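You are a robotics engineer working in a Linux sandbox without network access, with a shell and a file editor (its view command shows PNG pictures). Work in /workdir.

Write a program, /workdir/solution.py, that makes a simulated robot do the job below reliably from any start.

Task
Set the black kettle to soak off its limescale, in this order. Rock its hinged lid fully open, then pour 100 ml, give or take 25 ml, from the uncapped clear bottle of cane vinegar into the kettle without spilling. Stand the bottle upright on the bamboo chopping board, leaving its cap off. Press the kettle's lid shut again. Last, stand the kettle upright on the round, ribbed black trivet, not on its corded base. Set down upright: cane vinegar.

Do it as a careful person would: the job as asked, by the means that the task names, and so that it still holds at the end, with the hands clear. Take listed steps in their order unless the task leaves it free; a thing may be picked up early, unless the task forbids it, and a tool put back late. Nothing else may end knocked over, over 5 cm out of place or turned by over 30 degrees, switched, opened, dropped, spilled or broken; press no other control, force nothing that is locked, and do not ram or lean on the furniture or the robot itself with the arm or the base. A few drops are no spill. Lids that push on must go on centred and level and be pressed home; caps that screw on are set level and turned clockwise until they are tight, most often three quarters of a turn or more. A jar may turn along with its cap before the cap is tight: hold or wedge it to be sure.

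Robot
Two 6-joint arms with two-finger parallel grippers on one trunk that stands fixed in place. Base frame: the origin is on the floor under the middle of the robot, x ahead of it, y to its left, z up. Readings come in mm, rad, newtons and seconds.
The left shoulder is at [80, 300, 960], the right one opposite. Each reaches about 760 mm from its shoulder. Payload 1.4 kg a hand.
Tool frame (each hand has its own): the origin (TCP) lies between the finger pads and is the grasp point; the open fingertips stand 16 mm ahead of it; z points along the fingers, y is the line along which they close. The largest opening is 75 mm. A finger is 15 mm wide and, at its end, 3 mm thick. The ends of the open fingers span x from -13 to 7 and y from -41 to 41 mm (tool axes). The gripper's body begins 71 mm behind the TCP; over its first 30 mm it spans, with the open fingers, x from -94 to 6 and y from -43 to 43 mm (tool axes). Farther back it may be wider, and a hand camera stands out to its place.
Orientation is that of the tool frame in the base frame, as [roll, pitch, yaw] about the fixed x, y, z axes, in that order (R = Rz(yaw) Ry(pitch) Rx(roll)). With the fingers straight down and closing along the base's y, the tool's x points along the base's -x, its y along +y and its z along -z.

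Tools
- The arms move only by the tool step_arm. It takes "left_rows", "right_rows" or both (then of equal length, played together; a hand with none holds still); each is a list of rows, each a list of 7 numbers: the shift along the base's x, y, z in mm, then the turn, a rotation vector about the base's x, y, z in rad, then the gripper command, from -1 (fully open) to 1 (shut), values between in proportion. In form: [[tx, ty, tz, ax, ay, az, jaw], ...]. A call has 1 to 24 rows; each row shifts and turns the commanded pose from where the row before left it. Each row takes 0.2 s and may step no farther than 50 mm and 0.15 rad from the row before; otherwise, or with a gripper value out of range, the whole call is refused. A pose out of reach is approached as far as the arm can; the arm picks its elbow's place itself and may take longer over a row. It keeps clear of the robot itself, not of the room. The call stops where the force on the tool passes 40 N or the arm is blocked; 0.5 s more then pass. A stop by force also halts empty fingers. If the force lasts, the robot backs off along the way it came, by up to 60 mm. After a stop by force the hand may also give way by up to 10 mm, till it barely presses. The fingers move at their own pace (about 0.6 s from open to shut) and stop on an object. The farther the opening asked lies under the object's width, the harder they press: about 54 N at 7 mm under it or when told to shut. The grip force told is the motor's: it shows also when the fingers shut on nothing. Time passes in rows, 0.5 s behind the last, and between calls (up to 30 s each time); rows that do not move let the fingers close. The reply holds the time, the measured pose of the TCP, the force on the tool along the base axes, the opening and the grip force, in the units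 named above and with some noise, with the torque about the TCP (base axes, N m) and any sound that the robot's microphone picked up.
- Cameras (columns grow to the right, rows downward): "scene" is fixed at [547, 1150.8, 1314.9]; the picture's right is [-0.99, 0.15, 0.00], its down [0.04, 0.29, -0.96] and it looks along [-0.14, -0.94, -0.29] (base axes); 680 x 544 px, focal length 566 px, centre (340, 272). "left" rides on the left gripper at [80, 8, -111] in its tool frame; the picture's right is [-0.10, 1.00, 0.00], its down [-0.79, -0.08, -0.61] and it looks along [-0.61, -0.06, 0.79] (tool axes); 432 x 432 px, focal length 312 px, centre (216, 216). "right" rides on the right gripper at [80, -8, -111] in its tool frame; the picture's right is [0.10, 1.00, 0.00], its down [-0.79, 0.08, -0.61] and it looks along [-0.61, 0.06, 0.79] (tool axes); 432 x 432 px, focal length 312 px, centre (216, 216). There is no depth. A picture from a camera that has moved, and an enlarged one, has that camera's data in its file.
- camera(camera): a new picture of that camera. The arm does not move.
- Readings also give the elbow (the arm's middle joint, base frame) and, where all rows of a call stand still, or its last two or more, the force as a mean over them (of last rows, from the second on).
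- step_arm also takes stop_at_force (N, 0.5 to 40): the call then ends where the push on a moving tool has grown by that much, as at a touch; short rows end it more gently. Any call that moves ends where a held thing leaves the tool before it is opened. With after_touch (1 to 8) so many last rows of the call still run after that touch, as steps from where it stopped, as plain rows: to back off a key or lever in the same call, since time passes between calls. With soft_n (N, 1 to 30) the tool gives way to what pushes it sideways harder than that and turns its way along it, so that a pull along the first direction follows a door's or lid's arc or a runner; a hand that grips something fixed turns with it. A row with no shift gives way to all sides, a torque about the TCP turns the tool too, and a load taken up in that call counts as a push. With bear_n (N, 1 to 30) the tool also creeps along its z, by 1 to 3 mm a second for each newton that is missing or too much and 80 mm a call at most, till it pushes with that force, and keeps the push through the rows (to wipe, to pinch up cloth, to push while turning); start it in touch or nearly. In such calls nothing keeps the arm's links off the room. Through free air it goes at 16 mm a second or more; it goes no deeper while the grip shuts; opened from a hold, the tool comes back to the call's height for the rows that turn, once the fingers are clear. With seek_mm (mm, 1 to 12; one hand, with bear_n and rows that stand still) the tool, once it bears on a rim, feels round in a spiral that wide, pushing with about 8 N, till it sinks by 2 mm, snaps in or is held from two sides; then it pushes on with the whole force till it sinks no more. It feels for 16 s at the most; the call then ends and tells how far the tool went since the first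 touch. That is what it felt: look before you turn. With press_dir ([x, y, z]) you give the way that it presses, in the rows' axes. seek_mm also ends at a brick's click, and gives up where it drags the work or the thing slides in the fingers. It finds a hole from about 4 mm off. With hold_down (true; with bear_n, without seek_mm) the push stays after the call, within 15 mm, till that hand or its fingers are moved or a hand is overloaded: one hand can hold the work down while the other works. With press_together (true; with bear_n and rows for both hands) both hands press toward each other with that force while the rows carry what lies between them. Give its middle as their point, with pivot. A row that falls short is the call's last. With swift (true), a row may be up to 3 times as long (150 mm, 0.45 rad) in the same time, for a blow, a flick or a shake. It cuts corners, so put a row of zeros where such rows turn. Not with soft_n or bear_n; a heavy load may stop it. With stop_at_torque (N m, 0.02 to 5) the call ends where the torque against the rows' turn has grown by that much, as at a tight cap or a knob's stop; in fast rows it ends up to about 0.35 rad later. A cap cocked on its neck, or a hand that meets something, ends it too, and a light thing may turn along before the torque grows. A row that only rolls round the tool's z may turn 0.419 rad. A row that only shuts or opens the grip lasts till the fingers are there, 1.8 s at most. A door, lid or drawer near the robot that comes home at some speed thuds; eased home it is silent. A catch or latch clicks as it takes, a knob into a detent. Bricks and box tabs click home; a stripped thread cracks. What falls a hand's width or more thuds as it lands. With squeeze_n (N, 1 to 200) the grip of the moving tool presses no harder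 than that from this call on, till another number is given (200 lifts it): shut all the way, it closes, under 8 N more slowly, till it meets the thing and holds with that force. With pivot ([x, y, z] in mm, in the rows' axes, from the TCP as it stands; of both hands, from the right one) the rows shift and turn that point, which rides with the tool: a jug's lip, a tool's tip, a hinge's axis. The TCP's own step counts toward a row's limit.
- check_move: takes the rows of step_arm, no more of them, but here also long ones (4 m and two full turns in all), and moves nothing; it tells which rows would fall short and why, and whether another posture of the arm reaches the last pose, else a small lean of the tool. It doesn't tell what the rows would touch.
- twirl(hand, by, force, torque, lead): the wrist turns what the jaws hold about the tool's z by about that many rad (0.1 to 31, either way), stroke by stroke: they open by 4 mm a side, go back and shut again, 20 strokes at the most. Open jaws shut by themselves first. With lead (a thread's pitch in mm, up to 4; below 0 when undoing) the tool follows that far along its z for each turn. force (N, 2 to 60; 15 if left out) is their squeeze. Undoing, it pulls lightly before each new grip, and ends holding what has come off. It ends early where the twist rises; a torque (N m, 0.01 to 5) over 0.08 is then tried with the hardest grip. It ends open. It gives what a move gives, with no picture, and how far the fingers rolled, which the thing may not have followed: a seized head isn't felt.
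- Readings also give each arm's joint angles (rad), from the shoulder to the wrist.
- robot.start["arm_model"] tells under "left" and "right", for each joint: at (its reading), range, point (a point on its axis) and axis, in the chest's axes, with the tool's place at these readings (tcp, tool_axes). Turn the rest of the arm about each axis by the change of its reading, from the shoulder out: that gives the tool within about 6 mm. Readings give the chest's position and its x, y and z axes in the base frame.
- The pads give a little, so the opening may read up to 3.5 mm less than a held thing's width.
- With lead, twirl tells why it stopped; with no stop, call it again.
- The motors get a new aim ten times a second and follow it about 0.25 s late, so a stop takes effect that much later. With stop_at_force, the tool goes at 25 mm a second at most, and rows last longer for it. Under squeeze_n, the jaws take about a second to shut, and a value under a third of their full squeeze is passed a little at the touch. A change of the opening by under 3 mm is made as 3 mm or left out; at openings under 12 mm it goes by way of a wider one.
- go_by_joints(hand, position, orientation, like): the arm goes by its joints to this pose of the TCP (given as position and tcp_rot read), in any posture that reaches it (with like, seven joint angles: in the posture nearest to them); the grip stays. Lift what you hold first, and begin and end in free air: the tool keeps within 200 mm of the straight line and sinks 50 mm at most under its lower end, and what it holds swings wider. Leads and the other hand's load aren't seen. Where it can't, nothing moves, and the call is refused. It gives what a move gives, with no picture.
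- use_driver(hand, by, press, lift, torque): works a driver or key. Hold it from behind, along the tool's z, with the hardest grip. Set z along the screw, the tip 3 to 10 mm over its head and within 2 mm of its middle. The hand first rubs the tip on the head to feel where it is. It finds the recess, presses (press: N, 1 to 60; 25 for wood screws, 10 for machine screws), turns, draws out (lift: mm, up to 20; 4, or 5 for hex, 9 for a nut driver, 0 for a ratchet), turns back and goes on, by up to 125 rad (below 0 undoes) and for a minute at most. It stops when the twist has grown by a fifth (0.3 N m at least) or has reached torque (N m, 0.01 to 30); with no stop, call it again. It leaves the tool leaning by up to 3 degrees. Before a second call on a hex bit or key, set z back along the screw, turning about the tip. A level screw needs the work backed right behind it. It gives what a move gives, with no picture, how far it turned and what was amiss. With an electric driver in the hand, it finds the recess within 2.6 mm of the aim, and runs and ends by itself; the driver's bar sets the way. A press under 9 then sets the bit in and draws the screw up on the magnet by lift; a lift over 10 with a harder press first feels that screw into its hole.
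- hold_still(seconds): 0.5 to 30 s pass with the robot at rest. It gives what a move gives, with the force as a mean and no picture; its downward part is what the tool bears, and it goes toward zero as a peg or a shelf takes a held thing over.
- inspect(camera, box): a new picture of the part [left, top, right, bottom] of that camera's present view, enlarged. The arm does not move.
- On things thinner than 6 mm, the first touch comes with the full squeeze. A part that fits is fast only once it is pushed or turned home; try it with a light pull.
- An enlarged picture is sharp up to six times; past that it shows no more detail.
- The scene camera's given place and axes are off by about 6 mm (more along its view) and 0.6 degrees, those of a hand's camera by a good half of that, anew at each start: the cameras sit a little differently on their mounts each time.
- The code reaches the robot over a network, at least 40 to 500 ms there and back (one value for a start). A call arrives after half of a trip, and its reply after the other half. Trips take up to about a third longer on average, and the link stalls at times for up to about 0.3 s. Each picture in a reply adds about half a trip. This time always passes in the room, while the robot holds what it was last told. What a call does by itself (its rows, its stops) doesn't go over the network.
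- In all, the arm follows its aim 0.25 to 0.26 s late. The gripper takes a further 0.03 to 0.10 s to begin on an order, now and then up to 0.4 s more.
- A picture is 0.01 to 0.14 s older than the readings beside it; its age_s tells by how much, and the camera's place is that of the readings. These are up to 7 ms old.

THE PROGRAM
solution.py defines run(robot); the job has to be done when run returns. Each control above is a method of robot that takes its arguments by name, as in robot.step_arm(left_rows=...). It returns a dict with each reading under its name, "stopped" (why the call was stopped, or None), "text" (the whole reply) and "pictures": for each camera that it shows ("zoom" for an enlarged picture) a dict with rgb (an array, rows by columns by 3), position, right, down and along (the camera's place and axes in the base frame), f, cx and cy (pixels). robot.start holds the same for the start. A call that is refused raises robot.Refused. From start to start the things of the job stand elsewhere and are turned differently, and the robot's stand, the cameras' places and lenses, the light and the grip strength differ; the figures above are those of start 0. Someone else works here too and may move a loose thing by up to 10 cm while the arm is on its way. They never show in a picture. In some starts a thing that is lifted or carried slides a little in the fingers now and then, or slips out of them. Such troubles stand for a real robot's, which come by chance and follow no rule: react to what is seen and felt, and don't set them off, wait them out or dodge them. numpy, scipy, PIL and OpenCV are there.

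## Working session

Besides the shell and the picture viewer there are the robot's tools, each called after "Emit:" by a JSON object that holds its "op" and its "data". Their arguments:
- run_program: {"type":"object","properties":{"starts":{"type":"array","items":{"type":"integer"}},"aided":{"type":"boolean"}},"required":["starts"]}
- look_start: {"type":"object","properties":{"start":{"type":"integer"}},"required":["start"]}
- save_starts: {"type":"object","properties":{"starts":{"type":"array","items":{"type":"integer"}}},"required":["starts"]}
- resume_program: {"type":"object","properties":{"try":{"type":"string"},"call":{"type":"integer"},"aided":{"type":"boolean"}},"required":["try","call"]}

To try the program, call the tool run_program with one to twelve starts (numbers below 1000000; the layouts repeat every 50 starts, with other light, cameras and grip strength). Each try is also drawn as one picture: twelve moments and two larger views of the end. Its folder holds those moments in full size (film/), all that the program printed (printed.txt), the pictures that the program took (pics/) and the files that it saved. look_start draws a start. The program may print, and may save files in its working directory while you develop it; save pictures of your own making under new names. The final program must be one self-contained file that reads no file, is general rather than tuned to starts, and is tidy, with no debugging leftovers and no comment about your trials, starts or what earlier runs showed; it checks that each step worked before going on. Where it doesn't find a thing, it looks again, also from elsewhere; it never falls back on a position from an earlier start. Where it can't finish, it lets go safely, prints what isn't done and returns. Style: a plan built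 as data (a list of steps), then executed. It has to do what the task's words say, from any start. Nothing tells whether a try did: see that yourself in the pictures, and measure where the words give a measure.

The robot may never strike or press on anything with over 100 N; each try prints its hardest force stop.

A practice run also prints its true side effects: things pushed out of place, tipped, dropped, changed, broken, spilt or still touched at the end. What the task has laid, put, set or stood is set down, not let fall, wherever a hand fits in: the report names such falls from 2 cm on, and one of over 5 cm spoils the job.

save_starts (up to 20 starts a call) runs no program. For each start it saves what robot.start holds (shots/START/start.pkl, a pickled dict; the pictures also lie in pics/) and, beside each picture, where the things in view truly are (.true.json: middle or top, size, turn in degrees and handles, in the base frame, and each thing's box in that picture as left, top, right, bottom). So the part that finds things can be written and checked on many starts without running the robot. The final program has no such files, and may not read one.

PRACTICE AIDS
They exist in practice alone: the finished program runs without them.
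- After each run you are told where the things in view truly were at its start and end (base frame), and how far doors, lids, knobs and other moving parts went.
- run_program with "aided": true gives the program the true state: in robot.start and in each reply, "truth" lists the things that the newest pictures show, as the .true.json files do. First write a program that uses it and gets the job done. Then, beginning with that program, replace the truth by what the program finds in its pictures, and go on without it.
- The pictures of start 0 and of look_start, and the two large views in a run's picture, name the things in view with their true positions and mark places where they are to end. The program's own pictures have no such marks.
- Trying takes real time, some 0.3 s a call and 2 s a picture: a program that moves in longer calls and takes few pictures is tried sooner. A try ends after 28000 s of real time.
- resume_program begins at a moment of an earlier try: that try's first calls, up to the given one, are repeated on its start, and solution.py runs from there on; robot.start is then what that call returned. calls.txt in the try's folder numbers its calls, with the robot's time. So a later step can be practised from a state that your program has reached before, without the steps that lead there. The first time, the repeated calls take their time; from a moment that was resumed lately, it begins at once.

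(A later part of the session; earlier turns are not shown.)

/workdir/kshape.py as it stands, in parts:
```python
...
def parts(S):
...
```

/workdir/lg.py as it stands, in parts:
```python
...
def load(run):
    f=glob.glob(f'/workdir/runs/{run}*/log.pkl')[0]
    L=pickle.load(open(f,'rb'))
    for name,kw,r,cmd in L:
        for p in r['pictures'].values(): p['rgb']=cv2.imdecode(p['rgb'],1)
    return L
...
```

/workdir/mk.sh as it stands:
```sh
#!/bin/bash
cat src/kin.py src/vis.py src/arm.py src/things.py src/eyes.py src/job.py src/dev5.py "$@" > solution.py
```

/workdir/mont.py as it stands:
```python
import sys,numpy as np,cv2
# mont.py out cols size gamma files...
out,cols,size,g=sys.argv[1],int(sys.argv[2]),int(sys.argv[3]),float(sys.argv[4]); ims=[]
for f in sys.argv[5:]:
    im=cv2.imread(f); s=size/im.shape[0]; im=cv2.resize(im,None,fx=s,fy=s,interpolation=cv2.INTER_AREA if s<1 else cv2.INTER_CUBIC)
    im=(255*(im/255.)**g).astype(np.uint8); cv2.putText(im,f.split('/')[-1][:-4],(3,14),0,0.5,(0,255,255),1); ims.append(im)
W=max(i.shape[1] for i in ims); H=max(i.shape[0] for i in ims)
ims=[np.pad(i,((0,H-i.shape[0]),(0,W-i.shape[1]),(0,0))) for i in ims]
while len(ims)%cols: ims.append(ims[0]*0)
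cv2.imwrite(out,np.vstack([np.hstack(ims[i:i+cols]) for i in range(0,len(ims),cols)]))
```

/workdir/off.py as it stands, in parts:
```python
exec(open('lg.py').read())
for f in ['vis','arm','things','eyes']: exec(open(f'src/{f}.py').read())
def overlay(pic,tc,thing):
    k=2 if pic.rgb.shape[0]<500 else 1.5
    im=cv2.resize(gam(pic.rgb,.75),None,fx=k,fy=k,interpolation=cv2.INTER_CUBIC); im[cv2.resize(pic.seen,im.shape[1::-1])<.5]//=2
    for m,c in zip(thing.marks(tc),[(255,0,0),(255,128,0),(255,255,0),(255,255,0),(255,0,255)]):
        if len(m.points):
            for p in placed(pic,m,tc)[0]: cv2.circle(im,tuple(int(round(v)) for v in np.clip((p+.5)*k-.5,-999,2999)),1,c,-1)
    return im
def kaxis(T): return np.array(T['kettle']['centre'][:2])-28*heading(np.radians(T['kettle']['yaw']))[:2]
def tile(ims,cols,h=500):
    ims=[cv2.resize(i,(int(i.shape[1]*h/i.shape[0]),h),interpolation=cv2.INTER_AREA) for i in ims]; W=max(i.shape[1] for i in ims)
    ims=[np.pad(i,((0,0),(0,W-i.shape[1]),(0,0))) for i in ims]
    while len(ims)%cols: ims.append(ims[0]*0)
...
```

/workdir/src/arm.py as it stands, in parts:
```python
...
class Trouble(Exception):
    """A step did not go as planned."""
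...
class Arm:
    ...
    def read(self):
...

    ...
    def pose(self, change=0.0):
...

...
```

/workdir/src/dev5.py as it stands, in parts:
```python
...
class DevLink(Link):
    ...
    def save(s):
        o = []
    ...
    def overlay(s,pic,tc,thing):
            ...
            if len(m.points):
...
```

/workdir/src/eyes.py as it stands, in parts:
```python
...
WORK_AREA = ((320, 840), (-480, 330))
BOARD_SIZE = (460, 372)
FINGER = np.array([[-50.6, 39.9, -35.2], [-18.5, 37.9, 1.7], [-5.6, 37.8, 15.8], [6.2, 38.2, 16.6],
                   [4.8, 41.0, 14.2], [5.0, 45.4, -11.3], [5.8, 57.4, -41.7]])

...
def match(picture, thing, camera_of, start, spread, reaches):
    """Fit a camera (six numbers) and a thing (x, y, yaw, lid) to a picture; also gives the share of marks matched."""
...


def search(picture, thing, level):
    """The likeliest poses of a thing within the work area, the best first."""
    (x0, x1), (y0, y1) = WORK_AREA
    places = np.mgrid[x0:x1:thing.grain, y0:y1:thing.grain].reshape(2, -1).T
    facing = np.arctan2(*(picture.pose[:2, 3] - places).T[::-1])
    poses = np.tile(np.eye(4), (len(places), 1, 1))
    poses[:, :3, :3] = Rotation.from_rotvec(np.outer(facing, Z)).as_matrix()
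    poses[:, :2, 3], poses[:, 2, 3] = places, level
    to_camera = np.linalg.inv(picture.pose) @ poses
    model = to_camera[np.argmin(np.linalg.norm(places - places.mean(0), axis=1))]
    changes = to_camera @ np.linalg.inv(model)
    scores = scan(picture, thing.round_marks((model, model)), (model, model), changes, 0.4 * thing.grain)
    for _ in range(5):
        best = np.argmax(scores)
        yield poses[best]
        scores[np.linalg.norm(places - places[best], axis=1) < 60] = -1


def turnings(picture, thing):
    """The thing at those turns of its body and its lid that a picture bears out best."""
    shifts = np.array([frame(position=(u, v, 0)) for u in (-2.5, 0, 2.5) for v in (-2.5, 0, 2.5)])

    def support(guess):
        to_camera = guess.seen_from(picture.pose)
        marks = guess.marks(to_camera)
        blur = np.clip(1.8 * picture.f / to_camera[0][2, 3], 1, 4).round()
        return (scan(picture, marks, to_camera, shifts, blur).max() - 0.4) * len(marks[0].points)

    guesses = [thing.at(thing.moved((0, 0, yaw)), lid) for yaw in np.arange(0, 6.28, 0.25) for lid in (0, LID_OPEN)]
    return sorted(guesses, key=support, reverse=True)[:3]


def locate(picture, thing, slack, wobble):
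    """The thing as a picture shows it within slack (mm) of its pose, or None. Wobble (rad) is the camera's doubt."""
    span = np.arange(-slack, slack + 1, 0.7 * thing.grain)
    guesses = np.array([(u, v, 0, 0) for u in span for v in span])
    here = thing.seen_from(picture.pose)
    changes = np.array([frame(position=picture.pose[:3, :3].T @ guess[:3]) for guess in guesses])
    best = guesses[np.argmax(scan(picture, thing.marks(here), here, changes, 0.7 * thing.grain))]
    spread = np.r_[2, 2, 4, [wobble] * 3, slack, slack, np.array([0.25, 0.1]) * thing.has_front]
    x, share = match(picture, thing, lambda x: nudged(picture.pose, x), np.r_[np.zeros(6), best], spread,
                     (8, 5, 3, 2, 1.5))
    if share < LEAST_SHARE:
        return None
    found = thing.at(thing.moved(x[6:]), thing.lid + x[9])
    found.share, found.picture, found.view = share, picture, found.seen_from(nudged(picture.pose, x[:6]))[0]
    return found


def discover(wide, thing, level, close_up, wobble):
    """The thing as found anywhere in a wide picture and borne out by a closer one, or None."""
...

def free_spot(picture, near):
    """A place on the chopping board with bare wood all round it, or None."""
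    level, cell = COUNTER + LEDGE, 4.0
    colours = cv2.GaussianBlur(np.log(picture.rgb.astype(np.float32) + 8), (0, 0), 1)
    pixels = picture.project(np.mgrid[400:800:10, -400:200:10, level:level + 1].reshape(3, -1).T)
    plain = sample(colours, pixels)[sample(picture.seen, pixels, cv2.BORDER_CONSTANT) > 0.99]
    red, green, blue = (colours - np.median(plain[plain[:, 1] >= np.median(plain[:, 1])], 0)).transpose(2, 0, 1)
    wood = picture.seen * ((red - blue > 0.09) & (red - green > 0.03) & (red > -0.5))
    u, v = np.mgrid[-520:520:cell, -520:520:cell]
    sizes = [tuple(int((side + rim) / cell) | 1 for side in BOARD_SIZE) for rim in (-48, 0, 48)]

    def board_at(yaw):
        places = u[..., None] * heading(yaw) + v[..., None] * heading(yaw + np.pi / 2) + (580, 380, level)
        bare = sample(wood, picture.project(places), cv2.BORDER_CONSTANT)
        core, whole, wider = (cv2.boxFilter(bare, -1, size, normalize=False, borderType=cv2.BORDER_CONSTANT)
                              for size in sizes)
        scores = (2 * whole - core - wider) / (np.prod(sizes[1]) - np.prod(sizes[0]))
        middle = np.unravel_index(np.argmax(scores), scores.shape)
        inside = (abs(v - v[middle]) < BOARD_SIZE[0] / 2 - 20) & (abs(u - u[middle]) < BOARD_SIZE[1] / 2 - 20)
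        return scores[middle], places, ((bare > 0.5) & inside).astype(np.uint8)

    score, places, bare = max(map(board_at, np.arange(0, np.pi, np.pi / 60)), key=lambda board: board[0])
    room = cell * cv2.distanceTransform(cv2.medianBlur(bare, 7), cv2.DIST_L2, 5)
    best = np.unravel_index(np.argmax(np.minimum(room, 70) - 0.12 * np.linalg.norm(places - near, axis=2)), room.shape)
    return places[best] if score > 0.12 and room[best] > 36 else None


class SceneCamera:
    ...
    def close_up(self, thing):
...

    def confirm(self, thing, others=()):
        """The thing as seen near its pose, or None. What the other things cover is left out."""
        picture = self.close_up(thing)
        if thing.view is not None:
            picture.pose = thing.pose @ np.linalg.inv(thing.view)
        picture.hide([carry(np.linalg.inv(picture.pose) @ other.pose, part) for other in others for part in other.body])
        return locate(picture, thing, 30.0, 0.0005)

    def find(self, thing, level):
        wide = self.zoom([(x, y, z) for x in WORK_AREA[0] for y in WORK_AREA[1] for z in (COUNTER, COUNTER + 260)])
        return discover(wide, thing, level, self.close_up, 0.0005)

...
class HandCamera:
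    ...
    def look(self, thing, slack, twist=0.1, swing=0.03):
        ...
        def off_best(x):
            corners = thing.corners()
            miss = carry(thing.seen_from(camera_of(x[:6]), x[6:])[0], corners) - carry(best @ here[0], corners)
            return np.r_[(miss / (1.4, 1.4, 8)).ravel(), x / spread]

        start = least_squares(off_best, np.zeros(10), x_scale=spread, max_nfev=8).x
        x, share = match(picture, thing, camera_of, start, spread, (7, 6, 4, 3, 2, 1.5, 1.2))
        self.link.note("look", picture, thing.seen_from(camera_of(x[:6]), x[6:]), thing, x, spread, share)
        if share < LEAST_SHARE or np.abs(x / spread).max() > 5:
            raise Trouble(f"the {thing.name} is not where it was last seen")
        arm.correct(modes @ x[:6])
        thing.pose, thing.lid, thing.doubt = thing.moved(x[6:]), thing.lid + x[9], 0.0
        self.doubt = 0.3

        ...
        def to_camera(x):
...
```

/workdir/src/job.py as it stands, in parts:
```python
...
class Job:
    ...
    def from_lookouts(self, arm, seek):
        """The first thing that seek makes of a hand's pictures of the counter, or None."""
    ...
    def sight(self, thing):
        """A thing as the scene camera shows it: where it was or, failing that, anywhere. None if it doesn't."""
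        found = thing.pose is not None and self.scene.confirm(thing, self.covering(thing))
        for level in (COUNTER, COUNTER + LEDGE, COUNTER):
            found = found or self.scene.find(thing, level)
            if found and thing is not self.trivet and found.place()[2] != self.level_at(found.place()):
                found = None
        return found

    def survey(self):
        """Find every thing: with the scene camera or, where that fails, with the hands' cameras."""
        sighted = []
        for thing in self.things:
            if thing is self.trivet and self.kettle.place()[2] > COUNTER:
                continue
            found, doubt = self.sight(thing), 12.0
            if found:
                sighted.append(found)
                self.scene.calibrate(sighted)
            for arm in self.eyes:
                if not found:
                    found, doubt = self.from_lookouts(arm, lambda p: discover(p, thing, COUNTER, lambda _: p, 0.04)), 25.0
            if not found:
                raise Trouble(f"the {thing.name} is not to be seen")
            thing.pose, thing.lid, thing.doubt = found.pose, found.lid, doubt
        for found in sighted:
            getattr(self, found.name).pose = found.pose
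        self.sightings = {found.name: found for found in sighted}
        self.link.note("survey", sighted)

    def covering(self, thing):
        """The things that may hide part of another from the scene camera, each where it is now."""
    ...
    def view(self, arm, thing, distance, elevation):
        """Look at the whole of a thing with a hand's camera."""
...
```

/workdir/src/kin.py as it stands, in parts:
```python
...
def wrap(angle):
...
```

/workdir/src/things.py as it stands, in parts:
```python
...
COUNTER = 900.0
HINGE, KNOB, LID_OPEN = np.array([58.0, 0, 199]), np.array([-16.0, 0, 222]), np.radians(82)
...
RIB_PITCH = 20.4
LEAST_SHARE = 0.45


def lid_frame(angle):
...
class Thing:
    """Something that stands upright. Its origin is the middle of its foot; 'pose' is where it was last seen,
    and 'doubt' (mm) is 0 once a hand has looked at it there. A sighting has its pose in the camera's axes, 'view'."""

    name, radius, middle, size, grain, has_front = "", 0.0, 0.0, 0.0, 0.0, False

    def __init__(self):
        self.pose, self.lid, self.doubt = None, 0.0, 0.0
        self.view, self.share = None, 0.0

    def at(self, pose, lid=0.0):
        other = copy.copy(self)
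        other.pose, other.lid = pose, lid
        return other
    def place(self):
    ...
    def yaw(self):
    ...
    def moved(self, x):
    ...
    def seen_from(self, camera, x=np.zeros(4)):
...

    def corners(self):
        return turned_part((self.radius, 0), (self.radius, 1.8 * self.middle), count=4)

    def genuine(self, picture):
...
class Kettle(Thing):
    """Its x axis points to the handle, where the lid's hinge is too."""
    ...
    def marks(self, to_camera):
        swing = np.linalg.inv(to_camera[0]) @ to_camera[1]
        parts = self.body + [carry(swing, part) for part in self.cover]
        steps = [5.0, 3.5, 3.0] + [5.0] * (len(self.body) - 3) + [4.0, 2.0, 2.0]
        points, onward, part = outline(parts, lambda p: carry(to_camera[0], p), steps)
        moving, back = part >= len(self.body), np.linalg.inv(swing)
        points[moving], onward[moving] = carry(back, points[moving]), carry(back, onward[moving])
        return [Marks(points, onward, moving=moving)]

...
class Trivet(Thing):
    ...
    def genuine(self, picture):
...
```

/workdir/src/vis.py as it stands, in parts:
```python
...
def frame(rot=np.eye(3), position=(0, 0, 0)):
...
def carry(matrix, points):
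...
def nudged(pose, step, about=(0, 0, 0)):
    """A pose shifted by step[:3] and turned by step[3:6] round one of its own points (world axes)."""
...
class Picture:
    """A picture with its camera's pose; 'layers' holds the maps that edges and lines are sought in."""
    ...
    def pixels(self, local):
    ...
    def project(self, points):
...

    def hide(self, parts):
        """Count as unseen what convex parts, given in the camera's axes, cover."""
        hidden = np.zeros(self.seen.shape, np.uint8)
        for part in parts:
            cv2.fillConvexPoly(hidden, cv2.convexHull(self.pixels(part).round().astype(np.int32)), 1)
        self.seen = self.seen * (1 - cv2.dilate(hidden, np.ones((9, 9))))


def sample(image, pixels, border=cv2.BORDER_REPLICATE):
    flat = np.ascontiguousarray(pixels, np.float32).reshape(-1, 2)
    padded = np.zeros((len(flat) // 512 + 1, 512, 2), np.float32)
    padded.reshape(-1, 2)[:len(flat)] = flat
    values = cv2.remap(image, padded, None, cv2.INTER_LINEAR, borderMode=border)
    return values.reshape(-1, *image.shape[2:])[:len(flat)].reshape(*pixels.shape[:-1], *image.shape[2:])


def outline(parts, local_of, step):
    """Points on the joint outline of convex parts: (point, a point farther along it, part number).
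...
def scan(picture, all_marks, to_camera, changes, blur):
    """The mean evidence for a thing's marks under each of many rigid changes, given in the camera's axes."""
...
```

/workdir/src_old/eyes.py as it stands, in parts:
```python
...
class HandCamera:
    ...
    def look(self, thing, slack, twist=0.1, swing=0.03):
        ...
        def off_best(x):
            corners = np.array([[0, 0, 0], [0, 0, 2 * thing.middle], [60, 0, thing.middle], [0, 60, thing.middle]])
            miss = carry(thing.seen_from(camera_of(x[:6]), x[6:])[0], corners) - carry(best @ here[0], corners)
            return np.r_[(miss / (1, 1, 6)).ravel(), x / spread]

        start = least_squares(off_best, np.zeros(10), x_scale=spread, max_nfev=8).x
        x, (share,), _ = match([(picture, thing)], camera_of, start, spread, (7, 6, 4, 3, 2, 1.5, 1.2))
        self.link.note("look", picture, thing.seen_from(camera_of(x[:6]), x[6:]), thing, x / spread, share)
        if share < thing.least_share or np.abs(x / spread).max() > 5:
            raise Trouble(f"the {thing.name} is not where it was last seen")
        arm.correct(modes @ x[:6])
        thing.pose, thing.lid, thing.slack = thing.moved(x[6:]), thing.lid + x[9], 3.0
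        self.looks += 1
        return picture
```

Emit:
{"op": "run_program", "data": {"starts": [0,4,5,13], "aided": true}}

```text
start 0: the program ran to its end; ended at 73 s after 55 calls; force stops 0; side effects: none; picture: runs/027_start0/film.png
truly, at the start (base frame, mm): kettle lid middle [484.0, -261.0, 1099.0], turned to -0.0 degrees (shut 0.0, open 82.0); cane vinegar bottle middle [594.0, 169.0, 1001.0], turned -107.0 degrees; kettle middle [469.0, -237.0, 998.0], turned 122.0 degrees; chopping board top [510.0, 470.0, 918.0], turned -90.0 degrees; trivet top [430.0, 40.0, 918.0], turned -90.0 degrees; bottle cap middle [450.0, 190.0, 909.0], turned -90.0 degrees; mug middle [430.0, -460.0, 947.0], turned -150.0 degrees; spotted baking dish middle [450.0, 500.0, 939.0], turned -105.0 degrees; browned chicken drumstick middle [480.0, 464.0, 947.0], turned -90.0 degrees; browned chicken thigh middle [434.0, 540.0, 946.0], turned -90.0 degrees; bamboo chopping board middle [515.0, 469.0, 914.0], turned -92.0 degrees; trivet middle [430.0, 40.0, 909.0], turned -90.0 degrees; kettle switch middle [539.0, -166.0, 922.0], turned to -0.0 degrees (shut 0.0, open 14.0)
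truly, at the end (base frame, mm): kettle lid middle [484.0, -261.0, 1099.0], turned to -0.0 degrees (shut 0.0, open 82.0); cane vinegar bottle middle [594.0, 169.0, 1001.0], turned -107.0 degrees; kettle middle [469.0, -237.0, 998.0], turned 122.0 degrees; chopping board top [510.0, 470.0, 918.0], turned -90.0 degrees; trivet top [430.0, 40.0, 918.0], turned -90.0 degrees; mug middle [430.0, -460.0, 947.0], turned -150.0 degrees; browned chicken thigh middle [434.0, 540.0, 946.0], turned -90.0 degrees; kettle switch middle [539.0, -166.0, 922.0], turned to -0.0 degrees (shut 0.0, open 14.0); spotted baking dish middle [450.0, 500.0, 939.0], turned -105.0 degrees
truly, parts that move: kettle lid turns from 0 (shut) to 82 (open) degrees: -0 at the start, -0 to -0 on the way, -0 at the end; kettle switch turns from 0 (shut) to 14 (open) degrees: -0 at the start, -0 to -0 on the way, -0 at the end
Trouble with 'turn the kettle so that its lid and handle are in reach': the right arm has no clear way
Trouble with 'turn the kettle so that its lid and handle are in reach': the right arm has no clear way
Trouble with 'turn the kettle so that its lid and handle are in reach': the right arm has no clear way
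Trouble with 'turn the kettle so that its lid and handle are in reach': the right arm has no clear way
Trouble with 'turn the kettle so that its lid and handle are in reach': the right arm has no clear way
NOT DONE turn the kettle so that its lid and handle are in reach

start 4: the program ran to its end; ended at 87 s after 55 calls; force stops 0; side effects: none; picture: runs/027_start4/film.png
truly, at the start (base frame, mm): kettle lid middle [613.0, -324.0, 1099.0], turned to -0.0 degrees (shut 0.0, open 82.0); cane vinegar bottle middle [715.0, -61.0, 1001.0], turned -178.0 degrees; kettle middle [588.0, -336.0, 998.0], turned -154.0 degrees; chopping board top [660.0, 370.0, 918.0], turned -90.0 degrees; trivet top [560.0, -46.0, 918.0], turned -7.0 degrees; kettle switch middle [523.0, -260.0, 922.0], turned to -0.0 degrees (shut 0.0, open 14.0); trivet middle [560.0, -46.0, 909.0], turned -7.0 degrees; spotted baking dish middle [600.0, 400.0, 939.0], turned -105.0 degrees; browned chicken thigh middle [584.0, 440.0, 946.0], turned -90.0 degrees; mug middle [580.0, -560.0, 947.0], turned -150.0 degrees; browned chicken drumstick middle [630.0, 364.0, 947.0], turned -90.0 degrees; bottle cap middle [600.0, 90.0, 909.0], turned -90.0 degrees; bamboo chopping board middle [665.0, 369.0, 914.0], turned -92.0 degrees; crockery cupboard door middle [505.0, 187.0, 510.0], turned to 0.0 degrees (shut 0.0, open 94.0)
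truly, at the end (base frame, mm): kettle lid middle [613.0, -324.0, 1099.0], turned to -0.0 degrees (shut 0.0, open 82.0); cane vinegar bottle middle [715.0, -61.0, 1001.0], turned -178.0 degrees; kettle middle [588.0, -336.0, 998.0], turned -154.0 degrees; chopping board top [660.0, 370.0, 918.0], turned -90.0 degrees; trivet top [560.0, -46.0, 918.0], turned -7.0 degrees; kettle switch middle [523.0, -260.0, 922.0], turned to -0.0 degrees (shut 0.0, open 14.0)
truly, parts that move: kettle lid turns from 0 (shut) to 82 (open) degrees: -0 at the start, -0 to -0 on the way, -0 at the end; kettle switch turns from 0 (shut) to 14 (open) degrees: -0 at the start, -0 to -0 on the way, -0 at the end; crockery cupboard door turns from 0 (shut) to 94 (open) degrees: 0 at the start, 0 to 0 on the way, 0 at the end
Trouble with 'turn the kettle so that its lid and handle are in reach': the kettle is not where it was last seen
Trouble with 'turn the kettle so that its lid and handle are in reach': the kettle is not where it was last seen
Trouble with 'turn the kettle so that its lid and handle are in reach': the kettle is not where it was last seen
Trouble with 'turn the kettle so that its lid and handle are in reach': the kettle is not where it was last seen
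Trouble with 'turn the kettle so that its lid and handle are in reach': the kettle is not where it was last seen
NOT DONE turn the kettle so that its lid and handle are in reach

start 5: the program ran to its end; ended at 396 s after 224 calls; force stops 0; side effects: none; picture: runs/027_start5/film.png
truly, at the start (base frame, mm): kettle lid middle [562.0, -161.0, 1099.0], turned to -0.0 degrees (shut 0.0, open 82.0); cane vinegar bottle middle [558.0, 176.0, 1001.0], turned 81.0 degrees; kettle middle [562.0, -189.0, 998.0], turned -87.0 degrees; trivet top [510.0, 35.0, 918.0], turned -2.0 degrees; kettle switch middle [467.0, -218.0, 922.0], turned to -0.0 degrees (shut 0.0, open 14.0); bottle cap middle [500.0, 240.0, 909.0], turned -90.0 degrees; mug middle [480.0, -410.0, 947.0], turned -150.0 degrees; spotted baking dish middle [500.0, 550.0, 939.0], turned -105.0 degrees; browned chicken drumstick middle [530.0, 514.0, 947.0], turned -90.0 degrees; trivet middle [510.0, 35.0, 909.0], turned -2.0 degrees; bamboo chopping board middle [565.0, 519.0, 914.0], turned -92.0 degrees; browned chicken thigh middle [484.0, 590.0, 946.0], turned -90.0 degrees; crockery cupboard door middle [405.0, 337.0, 510.0], turned to 0.0 degrees (shut 0.0, open 94.0); kettle base middle [749.0, -337.0, 911.0], turned 180.0 degrees
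truly, at the end (base frame, mm): kettle lid middle [526.0, 40.0, 1117.0], turned to -0.0 degrees (shut 0.0, open 82.0); cane vinegar bottle middle [647.0, 370.0, 1019.0], turned 92.0 degrees; kettle middle [531.0, 13.0, 1016.0], turned -78.0 degrees; mug middle [480.0, -410.0, 947.0], turned -150.0 degrees
truly, parts that move: kettle lid turns from 0 (shut) to 82 (open) degrees: -0 at the start, -0 to 82 on the way, -0 at the end; kettle switch turns from 0 (shut) to 14 (open) degrees: -0 at the start, -0 to -0 on the way, 0 at the end; crockery cupboard door turns from 0 (shut) to 94 (open) degrees: 0 at the start, 0 to 0 on the way, 0 at the end
Poured 104 ml by weight

start 13: the program ran to its end; ended at 453 s after 258 calls; force stops 0; side effects: none; picture: runs/027_start13/film.png
truly, at the start (base frame, mm): kettle lid middle [405.0, -137.0, 1099.0], turned to -0.0 degrees (shut 0.0, open 82.0); cane vinegar bottle middle [582.0, 207.0, 1001.0], turned -19.0 degrees; kettle middle [433.0, -136.0, 998.0], turned 4.0 degrees; chopping board top [510.0, 520.0, 918.0], turned -90.0 degrees; trivet top [416.0, 81.0, 918.0], turned -85.0 degrees; kettle switch middle [463.0, -231.0, 922.0], turned to -0.0 degrees (shut 0.0, open 14.0); mug middle [430.0, -410.0, 947.0], turned -150.0 degrees; kettle base middle [699.0, -337.0, 911.0], turned 180.0 degrees; spotted baking dish middle [450.0, 550.0, 939.0], turned -105.0 degrees; browned chicken thigh middle [434.0, 590.0, 946.0], turned -90.0 degrees; browned chicken drumstick middle [480.0, 514.0, 947.0], turned -90.0 degrees; bamboo chopping board middle [515.0, 519.0, 914.0], turned -92.0 degrees; bottle cap middle [450.0, 240.0, 909.0], turned -90.0 degrees; red onion middle [704.0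, -30.0, 934.0], turned -92.0 degrees; lime middle [687.0, 17.0, 930.0], turned -92.0 degrees; copper wire basket middle [743.0, 6.0, 950.0], turned -90.0 degrees
truly, at the end (base frame, mm): kettle lid middle [412.0, 81.0, 1117.0], turned to -0.0 degrees (shut 0.0, open 82.0); cane vinegar bottle middle [596.0, 388.0, 1019.0], turned 0.0 degrees; kettle middle [425.0, 56.0, 1016.0], turned -62.0 degrees; mug middle [430.0, -410.0, 947.0], turned -150.0 degrees; browned chicken thigh middle [434.0, 590.0, 946.0], turned -90.0 degrees; spotted baking dish middle [450.0, 550.0, 939.0], turned -105.0 degrees
truly, parts that move: kettle lid turns from 0 (shut) to 82 (open) degrees: -0 at the start, -0 to 82 on the way, -0 at the end; kettle switch turns from 0 (shut) to 14 (open) degrees: -0 at the start, -0 to -0 on the way, 0 at the end
Trouble with 'pour 100 ml of vinegar into the kettle': the bottle is not where it was last seen
Poured 107 ml by weight
```

```bash
cd /workdir; head -22 runs/027_start0/notes.txt | cut -c1-170; echo; head -14 runs/027_start4/notes.txt | cut -c1-170; echo; cut -c1-170 runs/027_start13/notes.txt | grep -v 'look.*share 0.[6-9]'
```

```text
MARK 7 t 12.0 get_ready
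   survey 13 kettle 0.52 [ 471. -242.  900.] err [-13.  19.] tilt 0 yaw -1 lid 82/-0.0
   survey 13 bottle 0.82 [579. 185. 900.] err [-15.  16.] tilt 0
   survey 13 trivet 0.95 [416.  58. 900.] err [-14.  18.] tilt 0
MARK 13 t 12.0 survey
   look 15 trivet share 0.97 x [-0.1  0.5  0.3  0.2  0.6 -0.7  1.2 -1.1 -0.   0. ] err [-0.  5.] tilt 0
   look 17 kettle share 0.64 x [-0.   0.5 -0.6  0.4  0.9  0.1  1.1 -1.6  0.4  0. ] err [-0.  0.] tilt 0 yaw 2 lid 82/-0.0
   errand 17 2.74 [-17.03  96.81  -0.  ]
TROUBLE 17 ['turn_kettle', 'walk_kettle', 'choose'] the right arm has no clear way
   survey 22 kettle 0.54 [ 471. -253.  900.] err [-13.   8.] tilt 0 yaw -1 lid 77/-0.0
   survey 22 bottle 0.84 [579. 180. 900.] err [-15.  11.] tilt 0
   survey 22 trivet 0.94 [415.  51. 900.] err [-15.  11.] tilt 0
   look 24 trivet share 0.96 x [ 0.3 -0.5  0.4 -0.3 -0.1 -0.3  1.  -0.3  0.   0. ] err [-3.  8.] tilt 0
   look 26 kettle share 0.62 x [ 0.1  0.3 -0.3  0.4  0.1 -0.1  1.  -0.6  0.6  0. ] err [-1.  1.] tilt 0 yaw 5 lid 77/-0.0
   errand 26 2.69 [-17.86  99.17  -0.  ]
TROUBLE 26 ['turn_kettle', 'walk_kettle', 'choose'] the right arm has no clear way
   survey 31 kettle 0.54 [ 471. -254.  900.] err [-13.   6.] tilt 0 yaw -0 lid 74/-0.0
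   survey 31 bottle 0.83 [579. 180. 900.] err [-15.  11.] tilt 0
   survey 31 trivet 0.95 [415.  50. 900.] err [-15.  10.] tilt 0
   look 33 trivet share 0.98 x [ 0.2 -0.4  0.4 -0.2  0.  -0.2  0.8 -0.1 -0.   0. ] err [-5.  9.] tilt 0
   look 35 kettle share 0.63 x [ 0.1 -0.1  0.2  0.2  0.1 -0.   1.  -0.4  0.6  0. ] err [-1.  1.] tilt 0 yaw 5 lid 74/-0.0
   errand 35 2.69 [-18.81  99.93  -0.  ]

MARK 7 t 17.8 get_ready
   survey 13 kettle 0.62 [ 619. -325.  900.] err [ 6. -1.] tilt 0 yaw 78 lid -3/-0.0
   survey 13 bottle 0.86 [715. -61. 900.] err [0. 0.] tilt 0
   survey 13 trivet 0.97 [560. -48. 900.] err [ 0. -2.] tilt 0
MARK 13 t 17.8 survey
   look 15 trivet share 0.97 x [ 0.3  1.4  0.7  0.5  0.  -0.4  0.3 -0.4 -0.   0. ] err [ 3. -7.] tilt 0
   look 17 kettle share 0.37 x [ 0.7 -0.3 -0.4 -0.2 -0.8 -0.9 -0.3 -0.9 -0.   0.9] err [  2. -12.] tilt 0 yaw 77 lid -1/-0.0
TROUBLE 17 ['turn_kettle', 'make_sure_of', 'view', 'look'] the kettle is not where it was last seen
   survey 22 kettle 0.59 [ 619. -325.  900.] err [ 5. -1.] tilt 0 yaw 78 lid -3/-0.0
   survey 22 bottle 0.85 [715. -61. 900.] err [0. 0.] tilt 0
   survey 22 trivet 0.96 [560. -48. 900.] err [ 0. -2.] tilt 0
   look 24 trivet share 0.98 x [ 0.2  0.1  0.4  0.  -0.  -0.1  0.3 -0.4  0.   0. ] err [ 3. -7.] tilt 0
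   look 26 kettle share 0.38 x [ 0.7 -0.4 -0.6 -0.3 -0.7 -0.9 -0.2 -1.1 -0.1  1.1] err [  3. -14.] tilt 0 yaw 77 lid -1/-0.0
TROUBLE 26 ['turn_kettle', 'make_sure_of', 'view', 'look'] the kettle is not where it was last seen

MARK 7 t 12.8 get_ready
   survey 13 kettle 0.77 [ 401. -126.  900.] err [-4. 12.] tilt 0 yaw 1 lid -1/-0.0
   survey 13 bottle 0.76 [582. 216. 900.] err [-0.  9.] tilt 0
   survey 13 trivet 0.86 [416.  92. 900.] err [-0. 11.] tilt 0
MARK 13 t 12.8 survey
   errand 17 -1.33 [ 0.45  7.81 -0.  ]
   pinch 27 t 35.7 p [ 390. -139. 1122.] off [ 0.1 -0.9 -2.4] [-0.3  0.4 -0.1] lag 2 gap 22.8 ofs [ 1.2 -0.1  0.5 -0.6 -2.1 -3.7]
   errand 31 -0.66 [-0.53 -8.22  0.  ]
   pinch 41 t 55.5 p [ 387. -118. 1124.] off [-0.4  0.7 -0.5] [ 0.   0.1 -0. ] lag 3 gap 22.5 ofs [ 1.2  0.2  0.2 -0.4 -2.3 -3.8]
   errand 45 -0.03 [-0.08 -4.57  0.  ]
MARK 45 t 62.4 turn_kettle
   errand 45 -0.03 [-0.08 -4.57  0.  ]
   pinch 54 t 74.0 p [ 406. -112. 1121.] off [ 1.4  0.6 -2.5] [0.  0.1 0.2] lag 1 gap 23.0 ofs [ 1.2  0.5 -0.2  0.1 -2.3 -4.1]
MARK 58 t 82.5 open_lid
   weigh 71 0.134 sd 0.073 joints [ 0.32 -0.16  0.18] band 1.13
MARK 71 t 110.9 weigh_empty_hand
   pinch 84 t 135.8 p [ 584.  207. 1078.] off [ 0.4  0.2 -0.3] [ 0.3  0.2 -0.3] lag 2 gap 26.5 ofs [ 0.   0.3 -0.1  0.5 -0.2 -1.4]
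   seat 88 share 0.77 [-3.1 -0.2  2.9] [ 0.  -0.5 -0.2]
   unmoved 91 trivet ('0.76', array([-0., -0.,  0.]))
   sink 93 6:3.3(5) 2:-0.1(5)
   down 94 t 148.5 p [ 412.   83. 1099.] off [-0.9 -0.1  3.4] [-0.1 -0.4 -0.1] lag 24 gap 26.5 ofs [ 0.   0.3 -0.1  0.5 -0.2 -1.4]
      err [ 6. -5.] tilt 1 foot 923
MARK 99 t 157.9 bottle_to_trivet
   look 104 bottle share 0.39 x [-0.1  0.2  1.4  0.1  0.1  0.1 -0.3 -0.1 -0.   0. ] err [-4. -3.] tilt 0
TROUBLE 104 ['pour', 'view', 'look'] the bottle is not where it was last seen
   survey 109 kettle 0.69 [ 407. -110.  900.] err [-1. 19.] tilt 0 yaw -1 lid 89/82.0
   survey 109 bottle 0.66 [414. 100. 918.] err [ 1. 15.] tilt 0
   survey 109 trivet 0.81 [416.  96. 900.] err [ 0. 15.] tilt 0
   look 116 bottle share 0.56 x [ 0.1  0.7 -0.   0.4  0.1 -0.1 -0.3 -1.1  0.   0. ] err [-2.  2.] tilt 0
   pinch 126 t 196.8 p [ 413.   91. 1003.] off [-1.1 -0.2 -2.7] [-0.6  0.4  0.3] lag 2 gap 56.2 ofs [ 1.4  1.1 -1.   1.1 -1.9 -3.4]
   seat 130 share 0.73 [-2.5  0.3 -0.7] [-0.1  0.1  0.4]
   weigh 141 2.806 sd 0.135 joints [2.57 3.51 2.56] band 1.17
   seat 142 share 0.74 [-0.1  0.3 -0. ] [-0.1 -0.2  0.4]
   unmoved 144 kettle ('0.82', array([-0., -0.,  0.]))
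   tip 85.6 at 85.97 147 t 241.6 p [ 365.    2. 1154.] off [-0.4 -2.4  5.3] [ 0.3 -0.4  0.1] lag 25 gap 56.0 ofs [ 1.4  1.1 -1.   1.1 -1.9 -3.4]
     true tilt 86 err [3. 1. 1.]
   weigh 160 2.231 sd 0.090 joints [2.28 2.74 1.89] band 1.22
   poured 160 247.23 190.85 85.97 2.11
   seat 161 share 0.71 [0.1 0.3 0.1] [-0.   0.1  0.1]
   unmoved 163 kettle ('0.82', array([-0., -0.,  0.]))
   tip 88.2 at 88.23 167 t 288.7 p [ 364.    4. 1156.] off [-1.7 -0.9  3.8] [ 0.1 -0.5 -0.1] lag 20 gap 56.0 ofs [ 1.4  1.1 -1.   1.1 -1.9 -3.4]
     true tilt 88 err [ 2.  2. -0.]
   weigh 181 1.709 sd 0.079 joints [2.13 0.82 1.94] band 1.15
   poured 181 247.23 139.74 88.23 1.62
   seat 182 share 0.72 [0.  0.3 0.1] [-0.   0.   0.1]
   sink 186 6:3.9(9) 2:4.5(5) -2:3.8(1) -6:0.2(1)
   down 189 t 323.9 p [ 414.   92. 1004.] off [0.5 1.1 6.7] [ 0.8 -0.7  0.1] lag 6 gap 56.0 ofs [ 1.4  1.1 -1.   1.1 -1.9 -3.4]
      err [-1.  7.] tilt 2 foot 919
MARK 195 t 336.1 pour
   spot 196 [588.41 387.57 918.  ]
   pinch 205 t 353.1 p [ 420.   88. 1100.] off [1.4 0.1 3.6] [-0.4 -0.8 -0.2] lag 2 gap 26.5 ofs [-0.2  0.4 -0.1  0.7  0.7 -1.4]
   seat 208 share 0.82 [ 3.5 -0.1  1.2] [ 0.   1.5 -0.1]
   sink 211 6:5.0(16) 2:4.1(12) -2:4.3(8) -6:4.0(4) -10:3.6(0) -14:1.3(-1)
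   down 216 t 369.1 p [ 595.  390. 1098.] off [ 2.5  1.5 12.8] [ 0.8 -1.5 -0.5] lag 10 gap 26.5 ofs [-0.2  0.4 -0.1  0.7  0.7 -1.4]
      err [1. 3.] tilt 1 foot 917
MARK 221 t 378.0 bottle_to_board
   pinch 232 t 397.0 p [ 429. -203. 1176.] off [1.  0.4 2.3] [-0.1 -0.6 -0.2] lag 2 gap 22.8 ofs [ 1.4  1.  -1.3  1.1 -1.3 -3. ]
  heard 233 ['heard: click']
MARK 238 t 408.2 shut_lid
   pinch 248 t 421.2 p [ 456. -239. 1000.] off [1.2 0.5 1. ] [-1.8 -0.8  0.5] lag 3 gap 21.8 ofs [ 1.4  1.  -1.4  1.3 -1.8 -3.5]
   unmoved 249 trivet ('0.84', array([0., 0., 0.]))
   down 250 t 443.2 p [ 474.  -22. 1018.] off [-2.3  3.9  0.5] [-0.9 -0.8  1.4] lag 4 gap 21.8 ofs [ 1.4  1.  -1.4  1.3 -1.8 -3.5]
      err [-1.  6.] tilt 1 yaw 1 lid 0/-0.0 foot 916
   unmoved 252 trivet ('0.49', array([4., 8., 0.]))
MARK 256 t 452.4 kettle_to_trivet
   survey 258 kettle 0.71 [411. 102. 918.] err [-1. 21.] tilt 0 yaw -1 lid 3/-0.0
   survey 258 bottle 0.83 [596. 397. 918.] err [0. 9.] tilt 0
MARK 258 t 452.4 check_result
```

```bash
cd /workdir; python3 mont.py v/a.png 3 520 0.9 runs/027_start0/o013_kettle.jpg runs/027_start0/o017_kettle.jpg runs/027_start13/o104_bottle.jpg runs/027_start4/o013_kettle.jpg runs/027_start4/o017_kettle.jpg runs/027_start13/o252_trivet.jpg
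```

```text
(no output)
```

View /workdir/v/a.png

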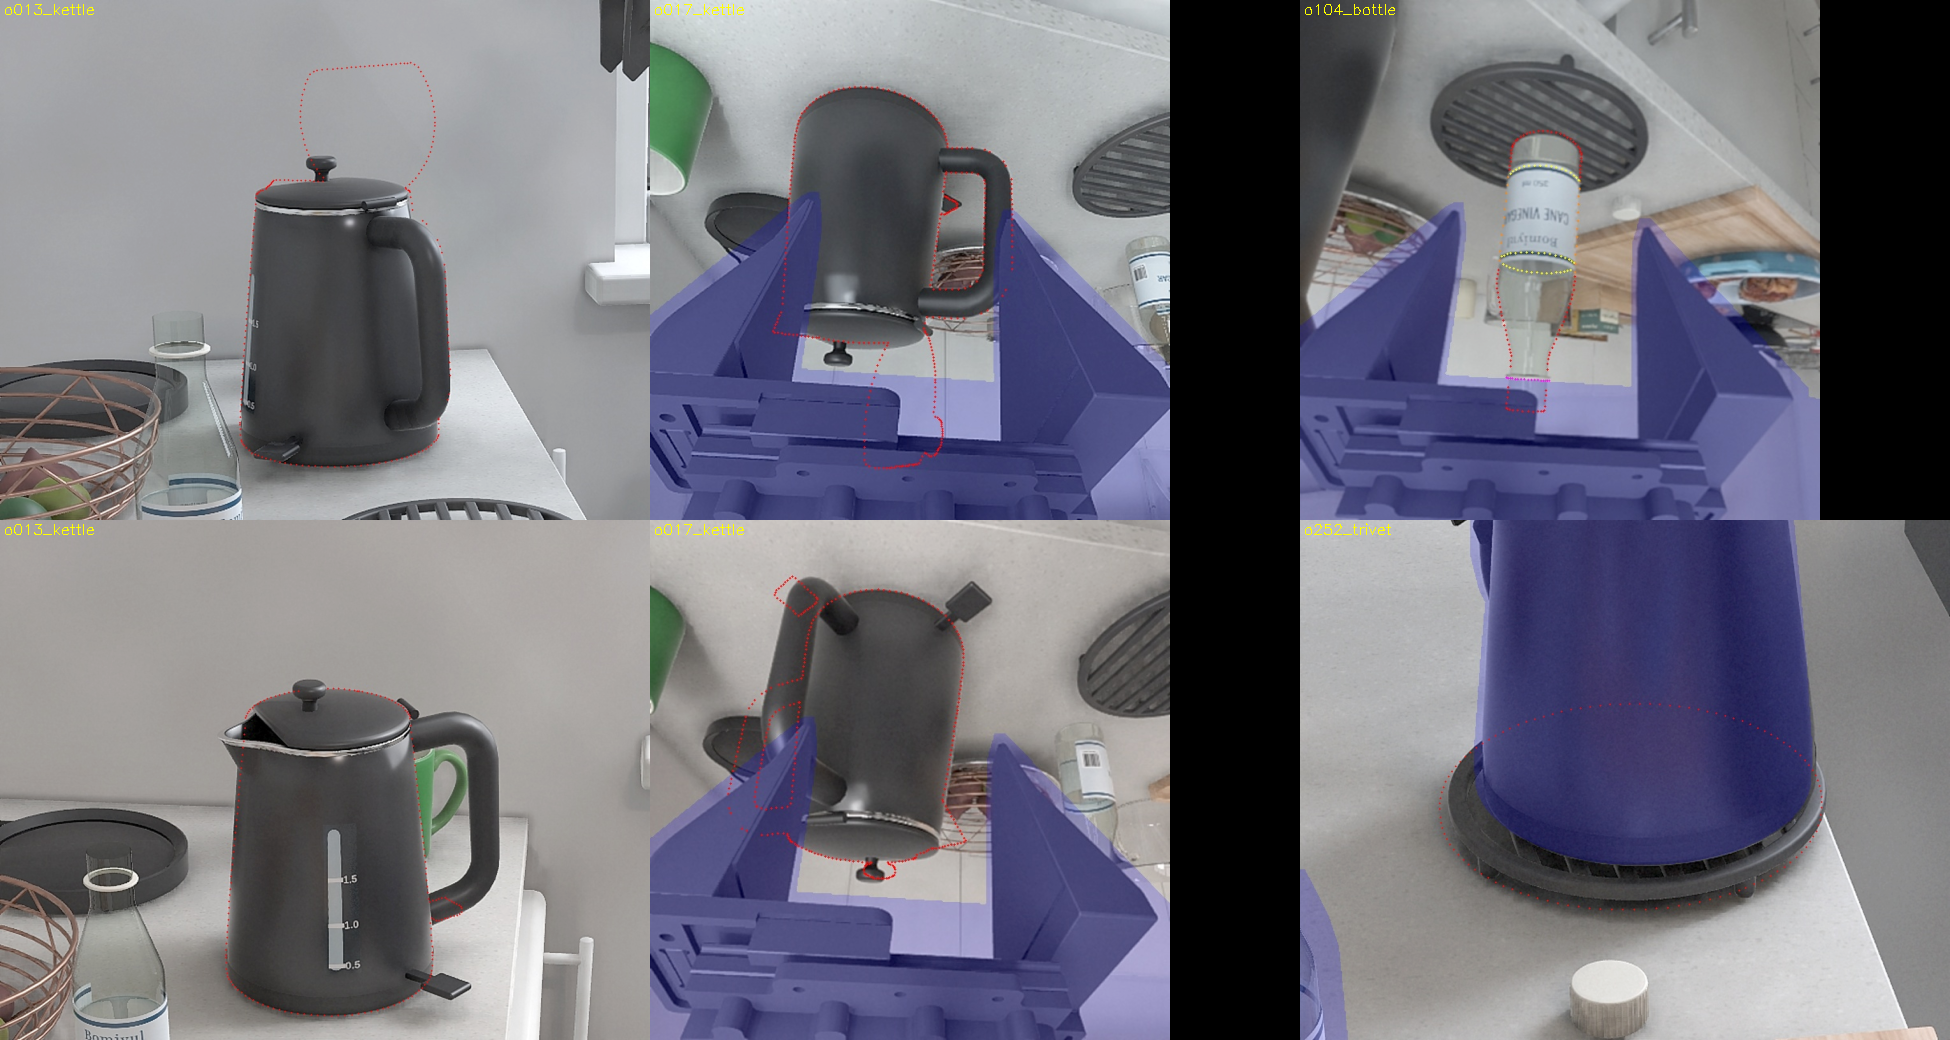

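```bash
cd /workdir; ls shots | tr '\n' ' '; ls shots/0 shots/0/*; python3 - <<'E'
p='src/eyes.py'; s=open(p).read()
a=s.index("def turnings("); b=s.index("def free_spot(")
s=s[:a]+'''def slid(picture, thing, marks_of, slack):
    """The thing shifted by up to slack (mm) to where a picture bears out its marks best."""
    span = np.arange(-slack, slack + 1, 0.7 * thing.grain)
    shifts, here = np.array([(u, v, 0) for u in span for v in span]), thing.seen_from(picture.pose)
    changes = np.array([frame(position=picture.pose[:3, :3].T @ shift) for shift in shifts])
    best = shifts[np.argmax(scan(picture, marks_of(here), here, changes, 0.7 * thing.grain))]
    return thing.at(thing.moved(best), thing.lid)


def turned(picture, kettle):
    """The kettle at that turn of its body and its lid at which it covers the most dark and the least light."""
    grey = cv2.GaussianBlur(picture.rgb.mean(2), (0, 0), 1) + 10
    own = np.median(grey[picture.cover([carry(kettle.seen_from(picture.pose)[0], kettle.body[0])])])
    dark = picture.seen * np.clip(np.log(1.6 * own / grey) / 0.25, -1, 1)
    guesses = [kettle.at(kettle.moved((0, 0, yaw)), lid) for yaw in np.arange(0, 6.28, 0.1) for lid in (0, LID_OPEN)]
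    return max(guesses, key=lambda guess: dark[picture.cover(guess.parts(*guess.seen_from(picture.pose)))].sum())


def locate(picture, thing, slack, wobble):
    """The thing as a picture shows it within slack (mm) of its pose, or None. Wobble (rad) is the camera's doubt."""
    thing = slid(picture, thing, thing.marks, slack)
    spread = np.r_[2, 2, 4, [wobble] * 3, 20, 20, np.array([0.25, 0.1]) * thing.has_front]
    x, share = match(picture, thing, lambda x: nudged(picture.pose, x), np.zeros(10), spread, (8, 5, 3, 2, 1.5))
    if share < thing.least_share:
        return None
    found = thing.at(thing.moved(x[6:]), thing.lid + x[9])
    found.share, found.picture, found.view = share, picture, found.seen_from(nudged(picture.pose, x[:6]))[0]
    return found


def recognise(guesses, close_up, wobble):
    """The first of some guesses at a thing's place that a close picture bears out, or None."""
    for guess in guesses:
        picture = close_up(guess)
        guess = slid(picture, guess, guess.round_marks, 30.0)
        found = locate(picture, turned(picture, guess) if guess.has_front else guess, 10.0, wobble)
        if found and found.genuine(picture):
            return found
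    return None


'''+s[b:]
s=s.replace('''"""The likeliest poses of a thing within the work area, the best first."""''','''"""A thing at its likeliest places within the work area, the best first."""''')
s=s.replace("        yield poses[best]\n","        yield thing.at(poses[best])\n")
s=s.replace("        return discover(wide, thing, level, self.close_up, 0.0005)","        return recognise(search(wide, thing, level), self.close_up, STEADY)")
s=s.replace("return locate(picture, thing, 30.0, 0.0005)","return locate(picture, thing, 30.0, STEADY)")
s=s.replace("BOARD_SIZE = (460, 372)\n","BOARD_SIZE = (460, 372)\nSTEADY, SHAKY = 0.0005, 0.04\n")
s=s.replace('''        picture.hide([carry(np.linalg.inv(picture.pose) @ other.pose, part) for other in others for part in other.body])
''','''        picture.hide([part for other in others for part in other.parts(*other.seen_from(picture.pose))])
''')
s=s.replace("if share < LEAST_SHARE or np.abs","if share < thing.least_share or np.abs").replace("if share < LEAST_SHARE:\n            raise Trouble(f\"the {load","if share < load.thing.least_share:\n            raise Trouble(f\"the {load")
open(p,'w').write(s)

p='src/vis.py'; s=open(p).read()
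a=s.index("    def hide(self, parts):"); b=s.index("def sample(")
s=s[:a]+'''    def cover(self, parts):
        """Which pixels convex parts, given in the camera's axes, cover."""
        covered = np.zeros(self.seen.shape, np.uint8)
        for part in parts:
            cv2.fillConvexPoly(covered, cv2.convexHull(self.pixels(part).round().astype(np.int32)), 1)
        return covered > 0

    def hide(self, parts):
        if parts:
            self.seen = self.seen * (1 - cv2.dilate(self.cover(parts).astype(np.uint8), np.ones((9, 9))))


'''+s[b:]
open(p,'w').write(s)

p='src/things.py'; s=open(p).read()
s=s.replace("LEAST_SHARE = 0.45\n","")
s=s.replace('''name, radius, middle, size, grain, has_front = "", 0.0, 0.0, 0.0, 0.0, False
''','''name, radius, middle, size, grain = "", 0.0, 0.0, 0.0, 0.0
    body, cover, has_front, least_share = [], [], False, 0.45
''')
s=s.replace('''    def corners(self):''','''    def parts(self, fixed, moving):
        return [carry(fixed, part) for part in self.body] + [carry(moving, part) for part in self.cover]

    def corners(self):''')
s=s.replace("        parts = self.body + [carry(swing, part) for part in self.cover]\n","")
s=s.replace("outline(parts, lambda p: carry(to_camera[0], p), steps)","outline(self.parts(np.eye(4), swing), lambda p: carry(to_camera[0], p), steps)")
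open(p,'w').write(s)

p='src/job.py'; s=open(p).read()
s=s.replace("found = thing.pose is not None and self.scene.confirm(thing, self.covering(thing))","found = thing.pose is not None and recognise([thing], self.scene.close_up, STEADY)")
s=s.replace('''                    found, doubt = self.from_lookouts(arm, lambda p: discover(p, thing, COUNTER, lambda _: p, 0.04)), 25.0
''','''                    found = self.from_lookouts(arm, lambda p: recognise(search(p, thing, COUNTER), lambda _: p, SHAKY))
                    doubt = 25.0
''')
open(p,'w').write(s)
E
cat > c4.py <<'E'
exec(open('off.py').read())
import time
def fake_zoom(p,thing):
    pic=Picture(p); P=pic.project(thing.place()+thing.middle*Z+np.array([(s,0,t) for s in (-1,1) for t in (-1,1)])*thing.size)
    lo=np.clip(P.min(0),0,None).astype(int); hi=P.max(0).astype(int); k=3
    q=dict(p); q['rgb']=cv2.resize(p['rgb'][lo[1]:hi[1],lo[0]:hi[0]],None,fx=k,fy=k,interpolation=cv2.INTER_CUBIC); q['f']=p['f']*k; q['cx']=(p['cx']-lo[0])*k; q['cy']=(p['cy']-lo[1])*k
    return Picture(q)
for d in sorted(glob.glob('shots/*'),key=lambda d:int(d.split('/')[1])):
    st=pickle.load(open(d+'/start.pkl','rb')); p=st['pictures']['scene']
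    J=json.load(open(glob.glob(d+'/pics/*scene*.true.json')[0])); J=J if isinstance(J,list) else J.get('things',J)
    T={x['name']+('_top' if 'top' in x else ''):x for x in J}
    if 'kettle' not in T: print(d,'no'); continue
    t0=time.time(); f=recognise(search(Picture(p),Kettle(),900.),lambda g:fake_zoom(p,g),STEADY)
    print(d, f and ('%.2f'%f.share,(f.place()[:2]-kaxis(T)).round().tolist(),round(np.degrees(wrap(f.yaw()-np.radians(T['kettle']['yaw'])))),round(np.degrees(f.lid))),'%.1fs'%(time.time()-t0))
E
python3 c4.py
```

```text
0 1 10 11 12 13 14 15 16 17 18 19 2 3 4 5 6 7 8 9 shots/0/start.pkl

shots/0:
pics
start.pkl

shots/0/pics:
000_left.json
000_left.png
000_left.true.json
000_right.json
000_right.png
000_right.true.json
000_scene.json
000_scene.png
000_scene.true.json
shots/0 ('0.46', [-12.0, 29.0], -2, 7) 0.2s
shots/1 None 0.8s
shots/2 None 0.8s
shots/3 ('0.74', [-13.0, -24.0], 0, 1) 0.2s
shots/4 ('0.64', [6.0, -8.0], 1, 0) 0.2s
shots/5 ('0.71', [8.0, -26.0], 1, 3) 0.2s
shots/6 ('0.67', [-10.0, -22.0], 0, -12) 0.2s
shots/7 None 0.8s
shots/8 ('0.62', [1.0, -6.0], 3, 0) 0.3s
shots/9 ('0.59', [-5.0, -19.0], -1, 1) 0.2s
shots/10 ('0.57', [-3.0, -4.0], 4, -4) 0.4s
shots/11 ('0.67', [4.0, -4.0], 0, -1) 0.2s
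shots/12 ('0.79', [5.0, -20.0], 1, 1) 0.2s
shots/13 ('0.73', [-4.0, 11.0], 1, -1) 0.2s
shots/14 ('0.74', [-5.0, -20.0], 1, 0) 0.2s
shots/15 ('0.75', [4.0, -6.0], 0, -1) 0.2s
shots/16 None 0.7s
shots/17 ('0.72', [12.0, -21.0], -1, 0) 0.2s
shots/18 ('0.77', [-28.0, -15.0], 5, -1) 0.2s
shots/19 ('0.81', [-17.0, 1.0], 0, -1) 0.2s
```

```bash
cd /workdir; cat > c5.py <<'E'
exec(open('c4.py').read().split("for d in sorted")[0])
ims=[]; Kettle.least_share=0
for n in (0,1,2,7,16):
    p=pickle.load(open(f'shots/{n}/start.pkl','rb'))['pictures']['scene']
    f=recognise(search(Picture(p),Kettle(),900.),lambda g:fake_zoom(p,g),STEADY); print(n,f.share,f.place())
    ims.append(overlay(f.picture,(f.view,f.view@lid_frame(f.lid)),f))
save('a.png',tile(ims,5,380))
E
python3 c5.py
```

```text
0 0.45871559633027525 [ 471.42 -231.37  900.  ]
1 0.370242214532872 [ 505.  -246.6  900. ]
2 0.21875 [ 493.44 -137.82  900.  ]
7 0.33993399339933994 [ 537.6 -224.8  900. ]
16 0.32280701754385965 [ 449.21 -196.92  900.  ]
```

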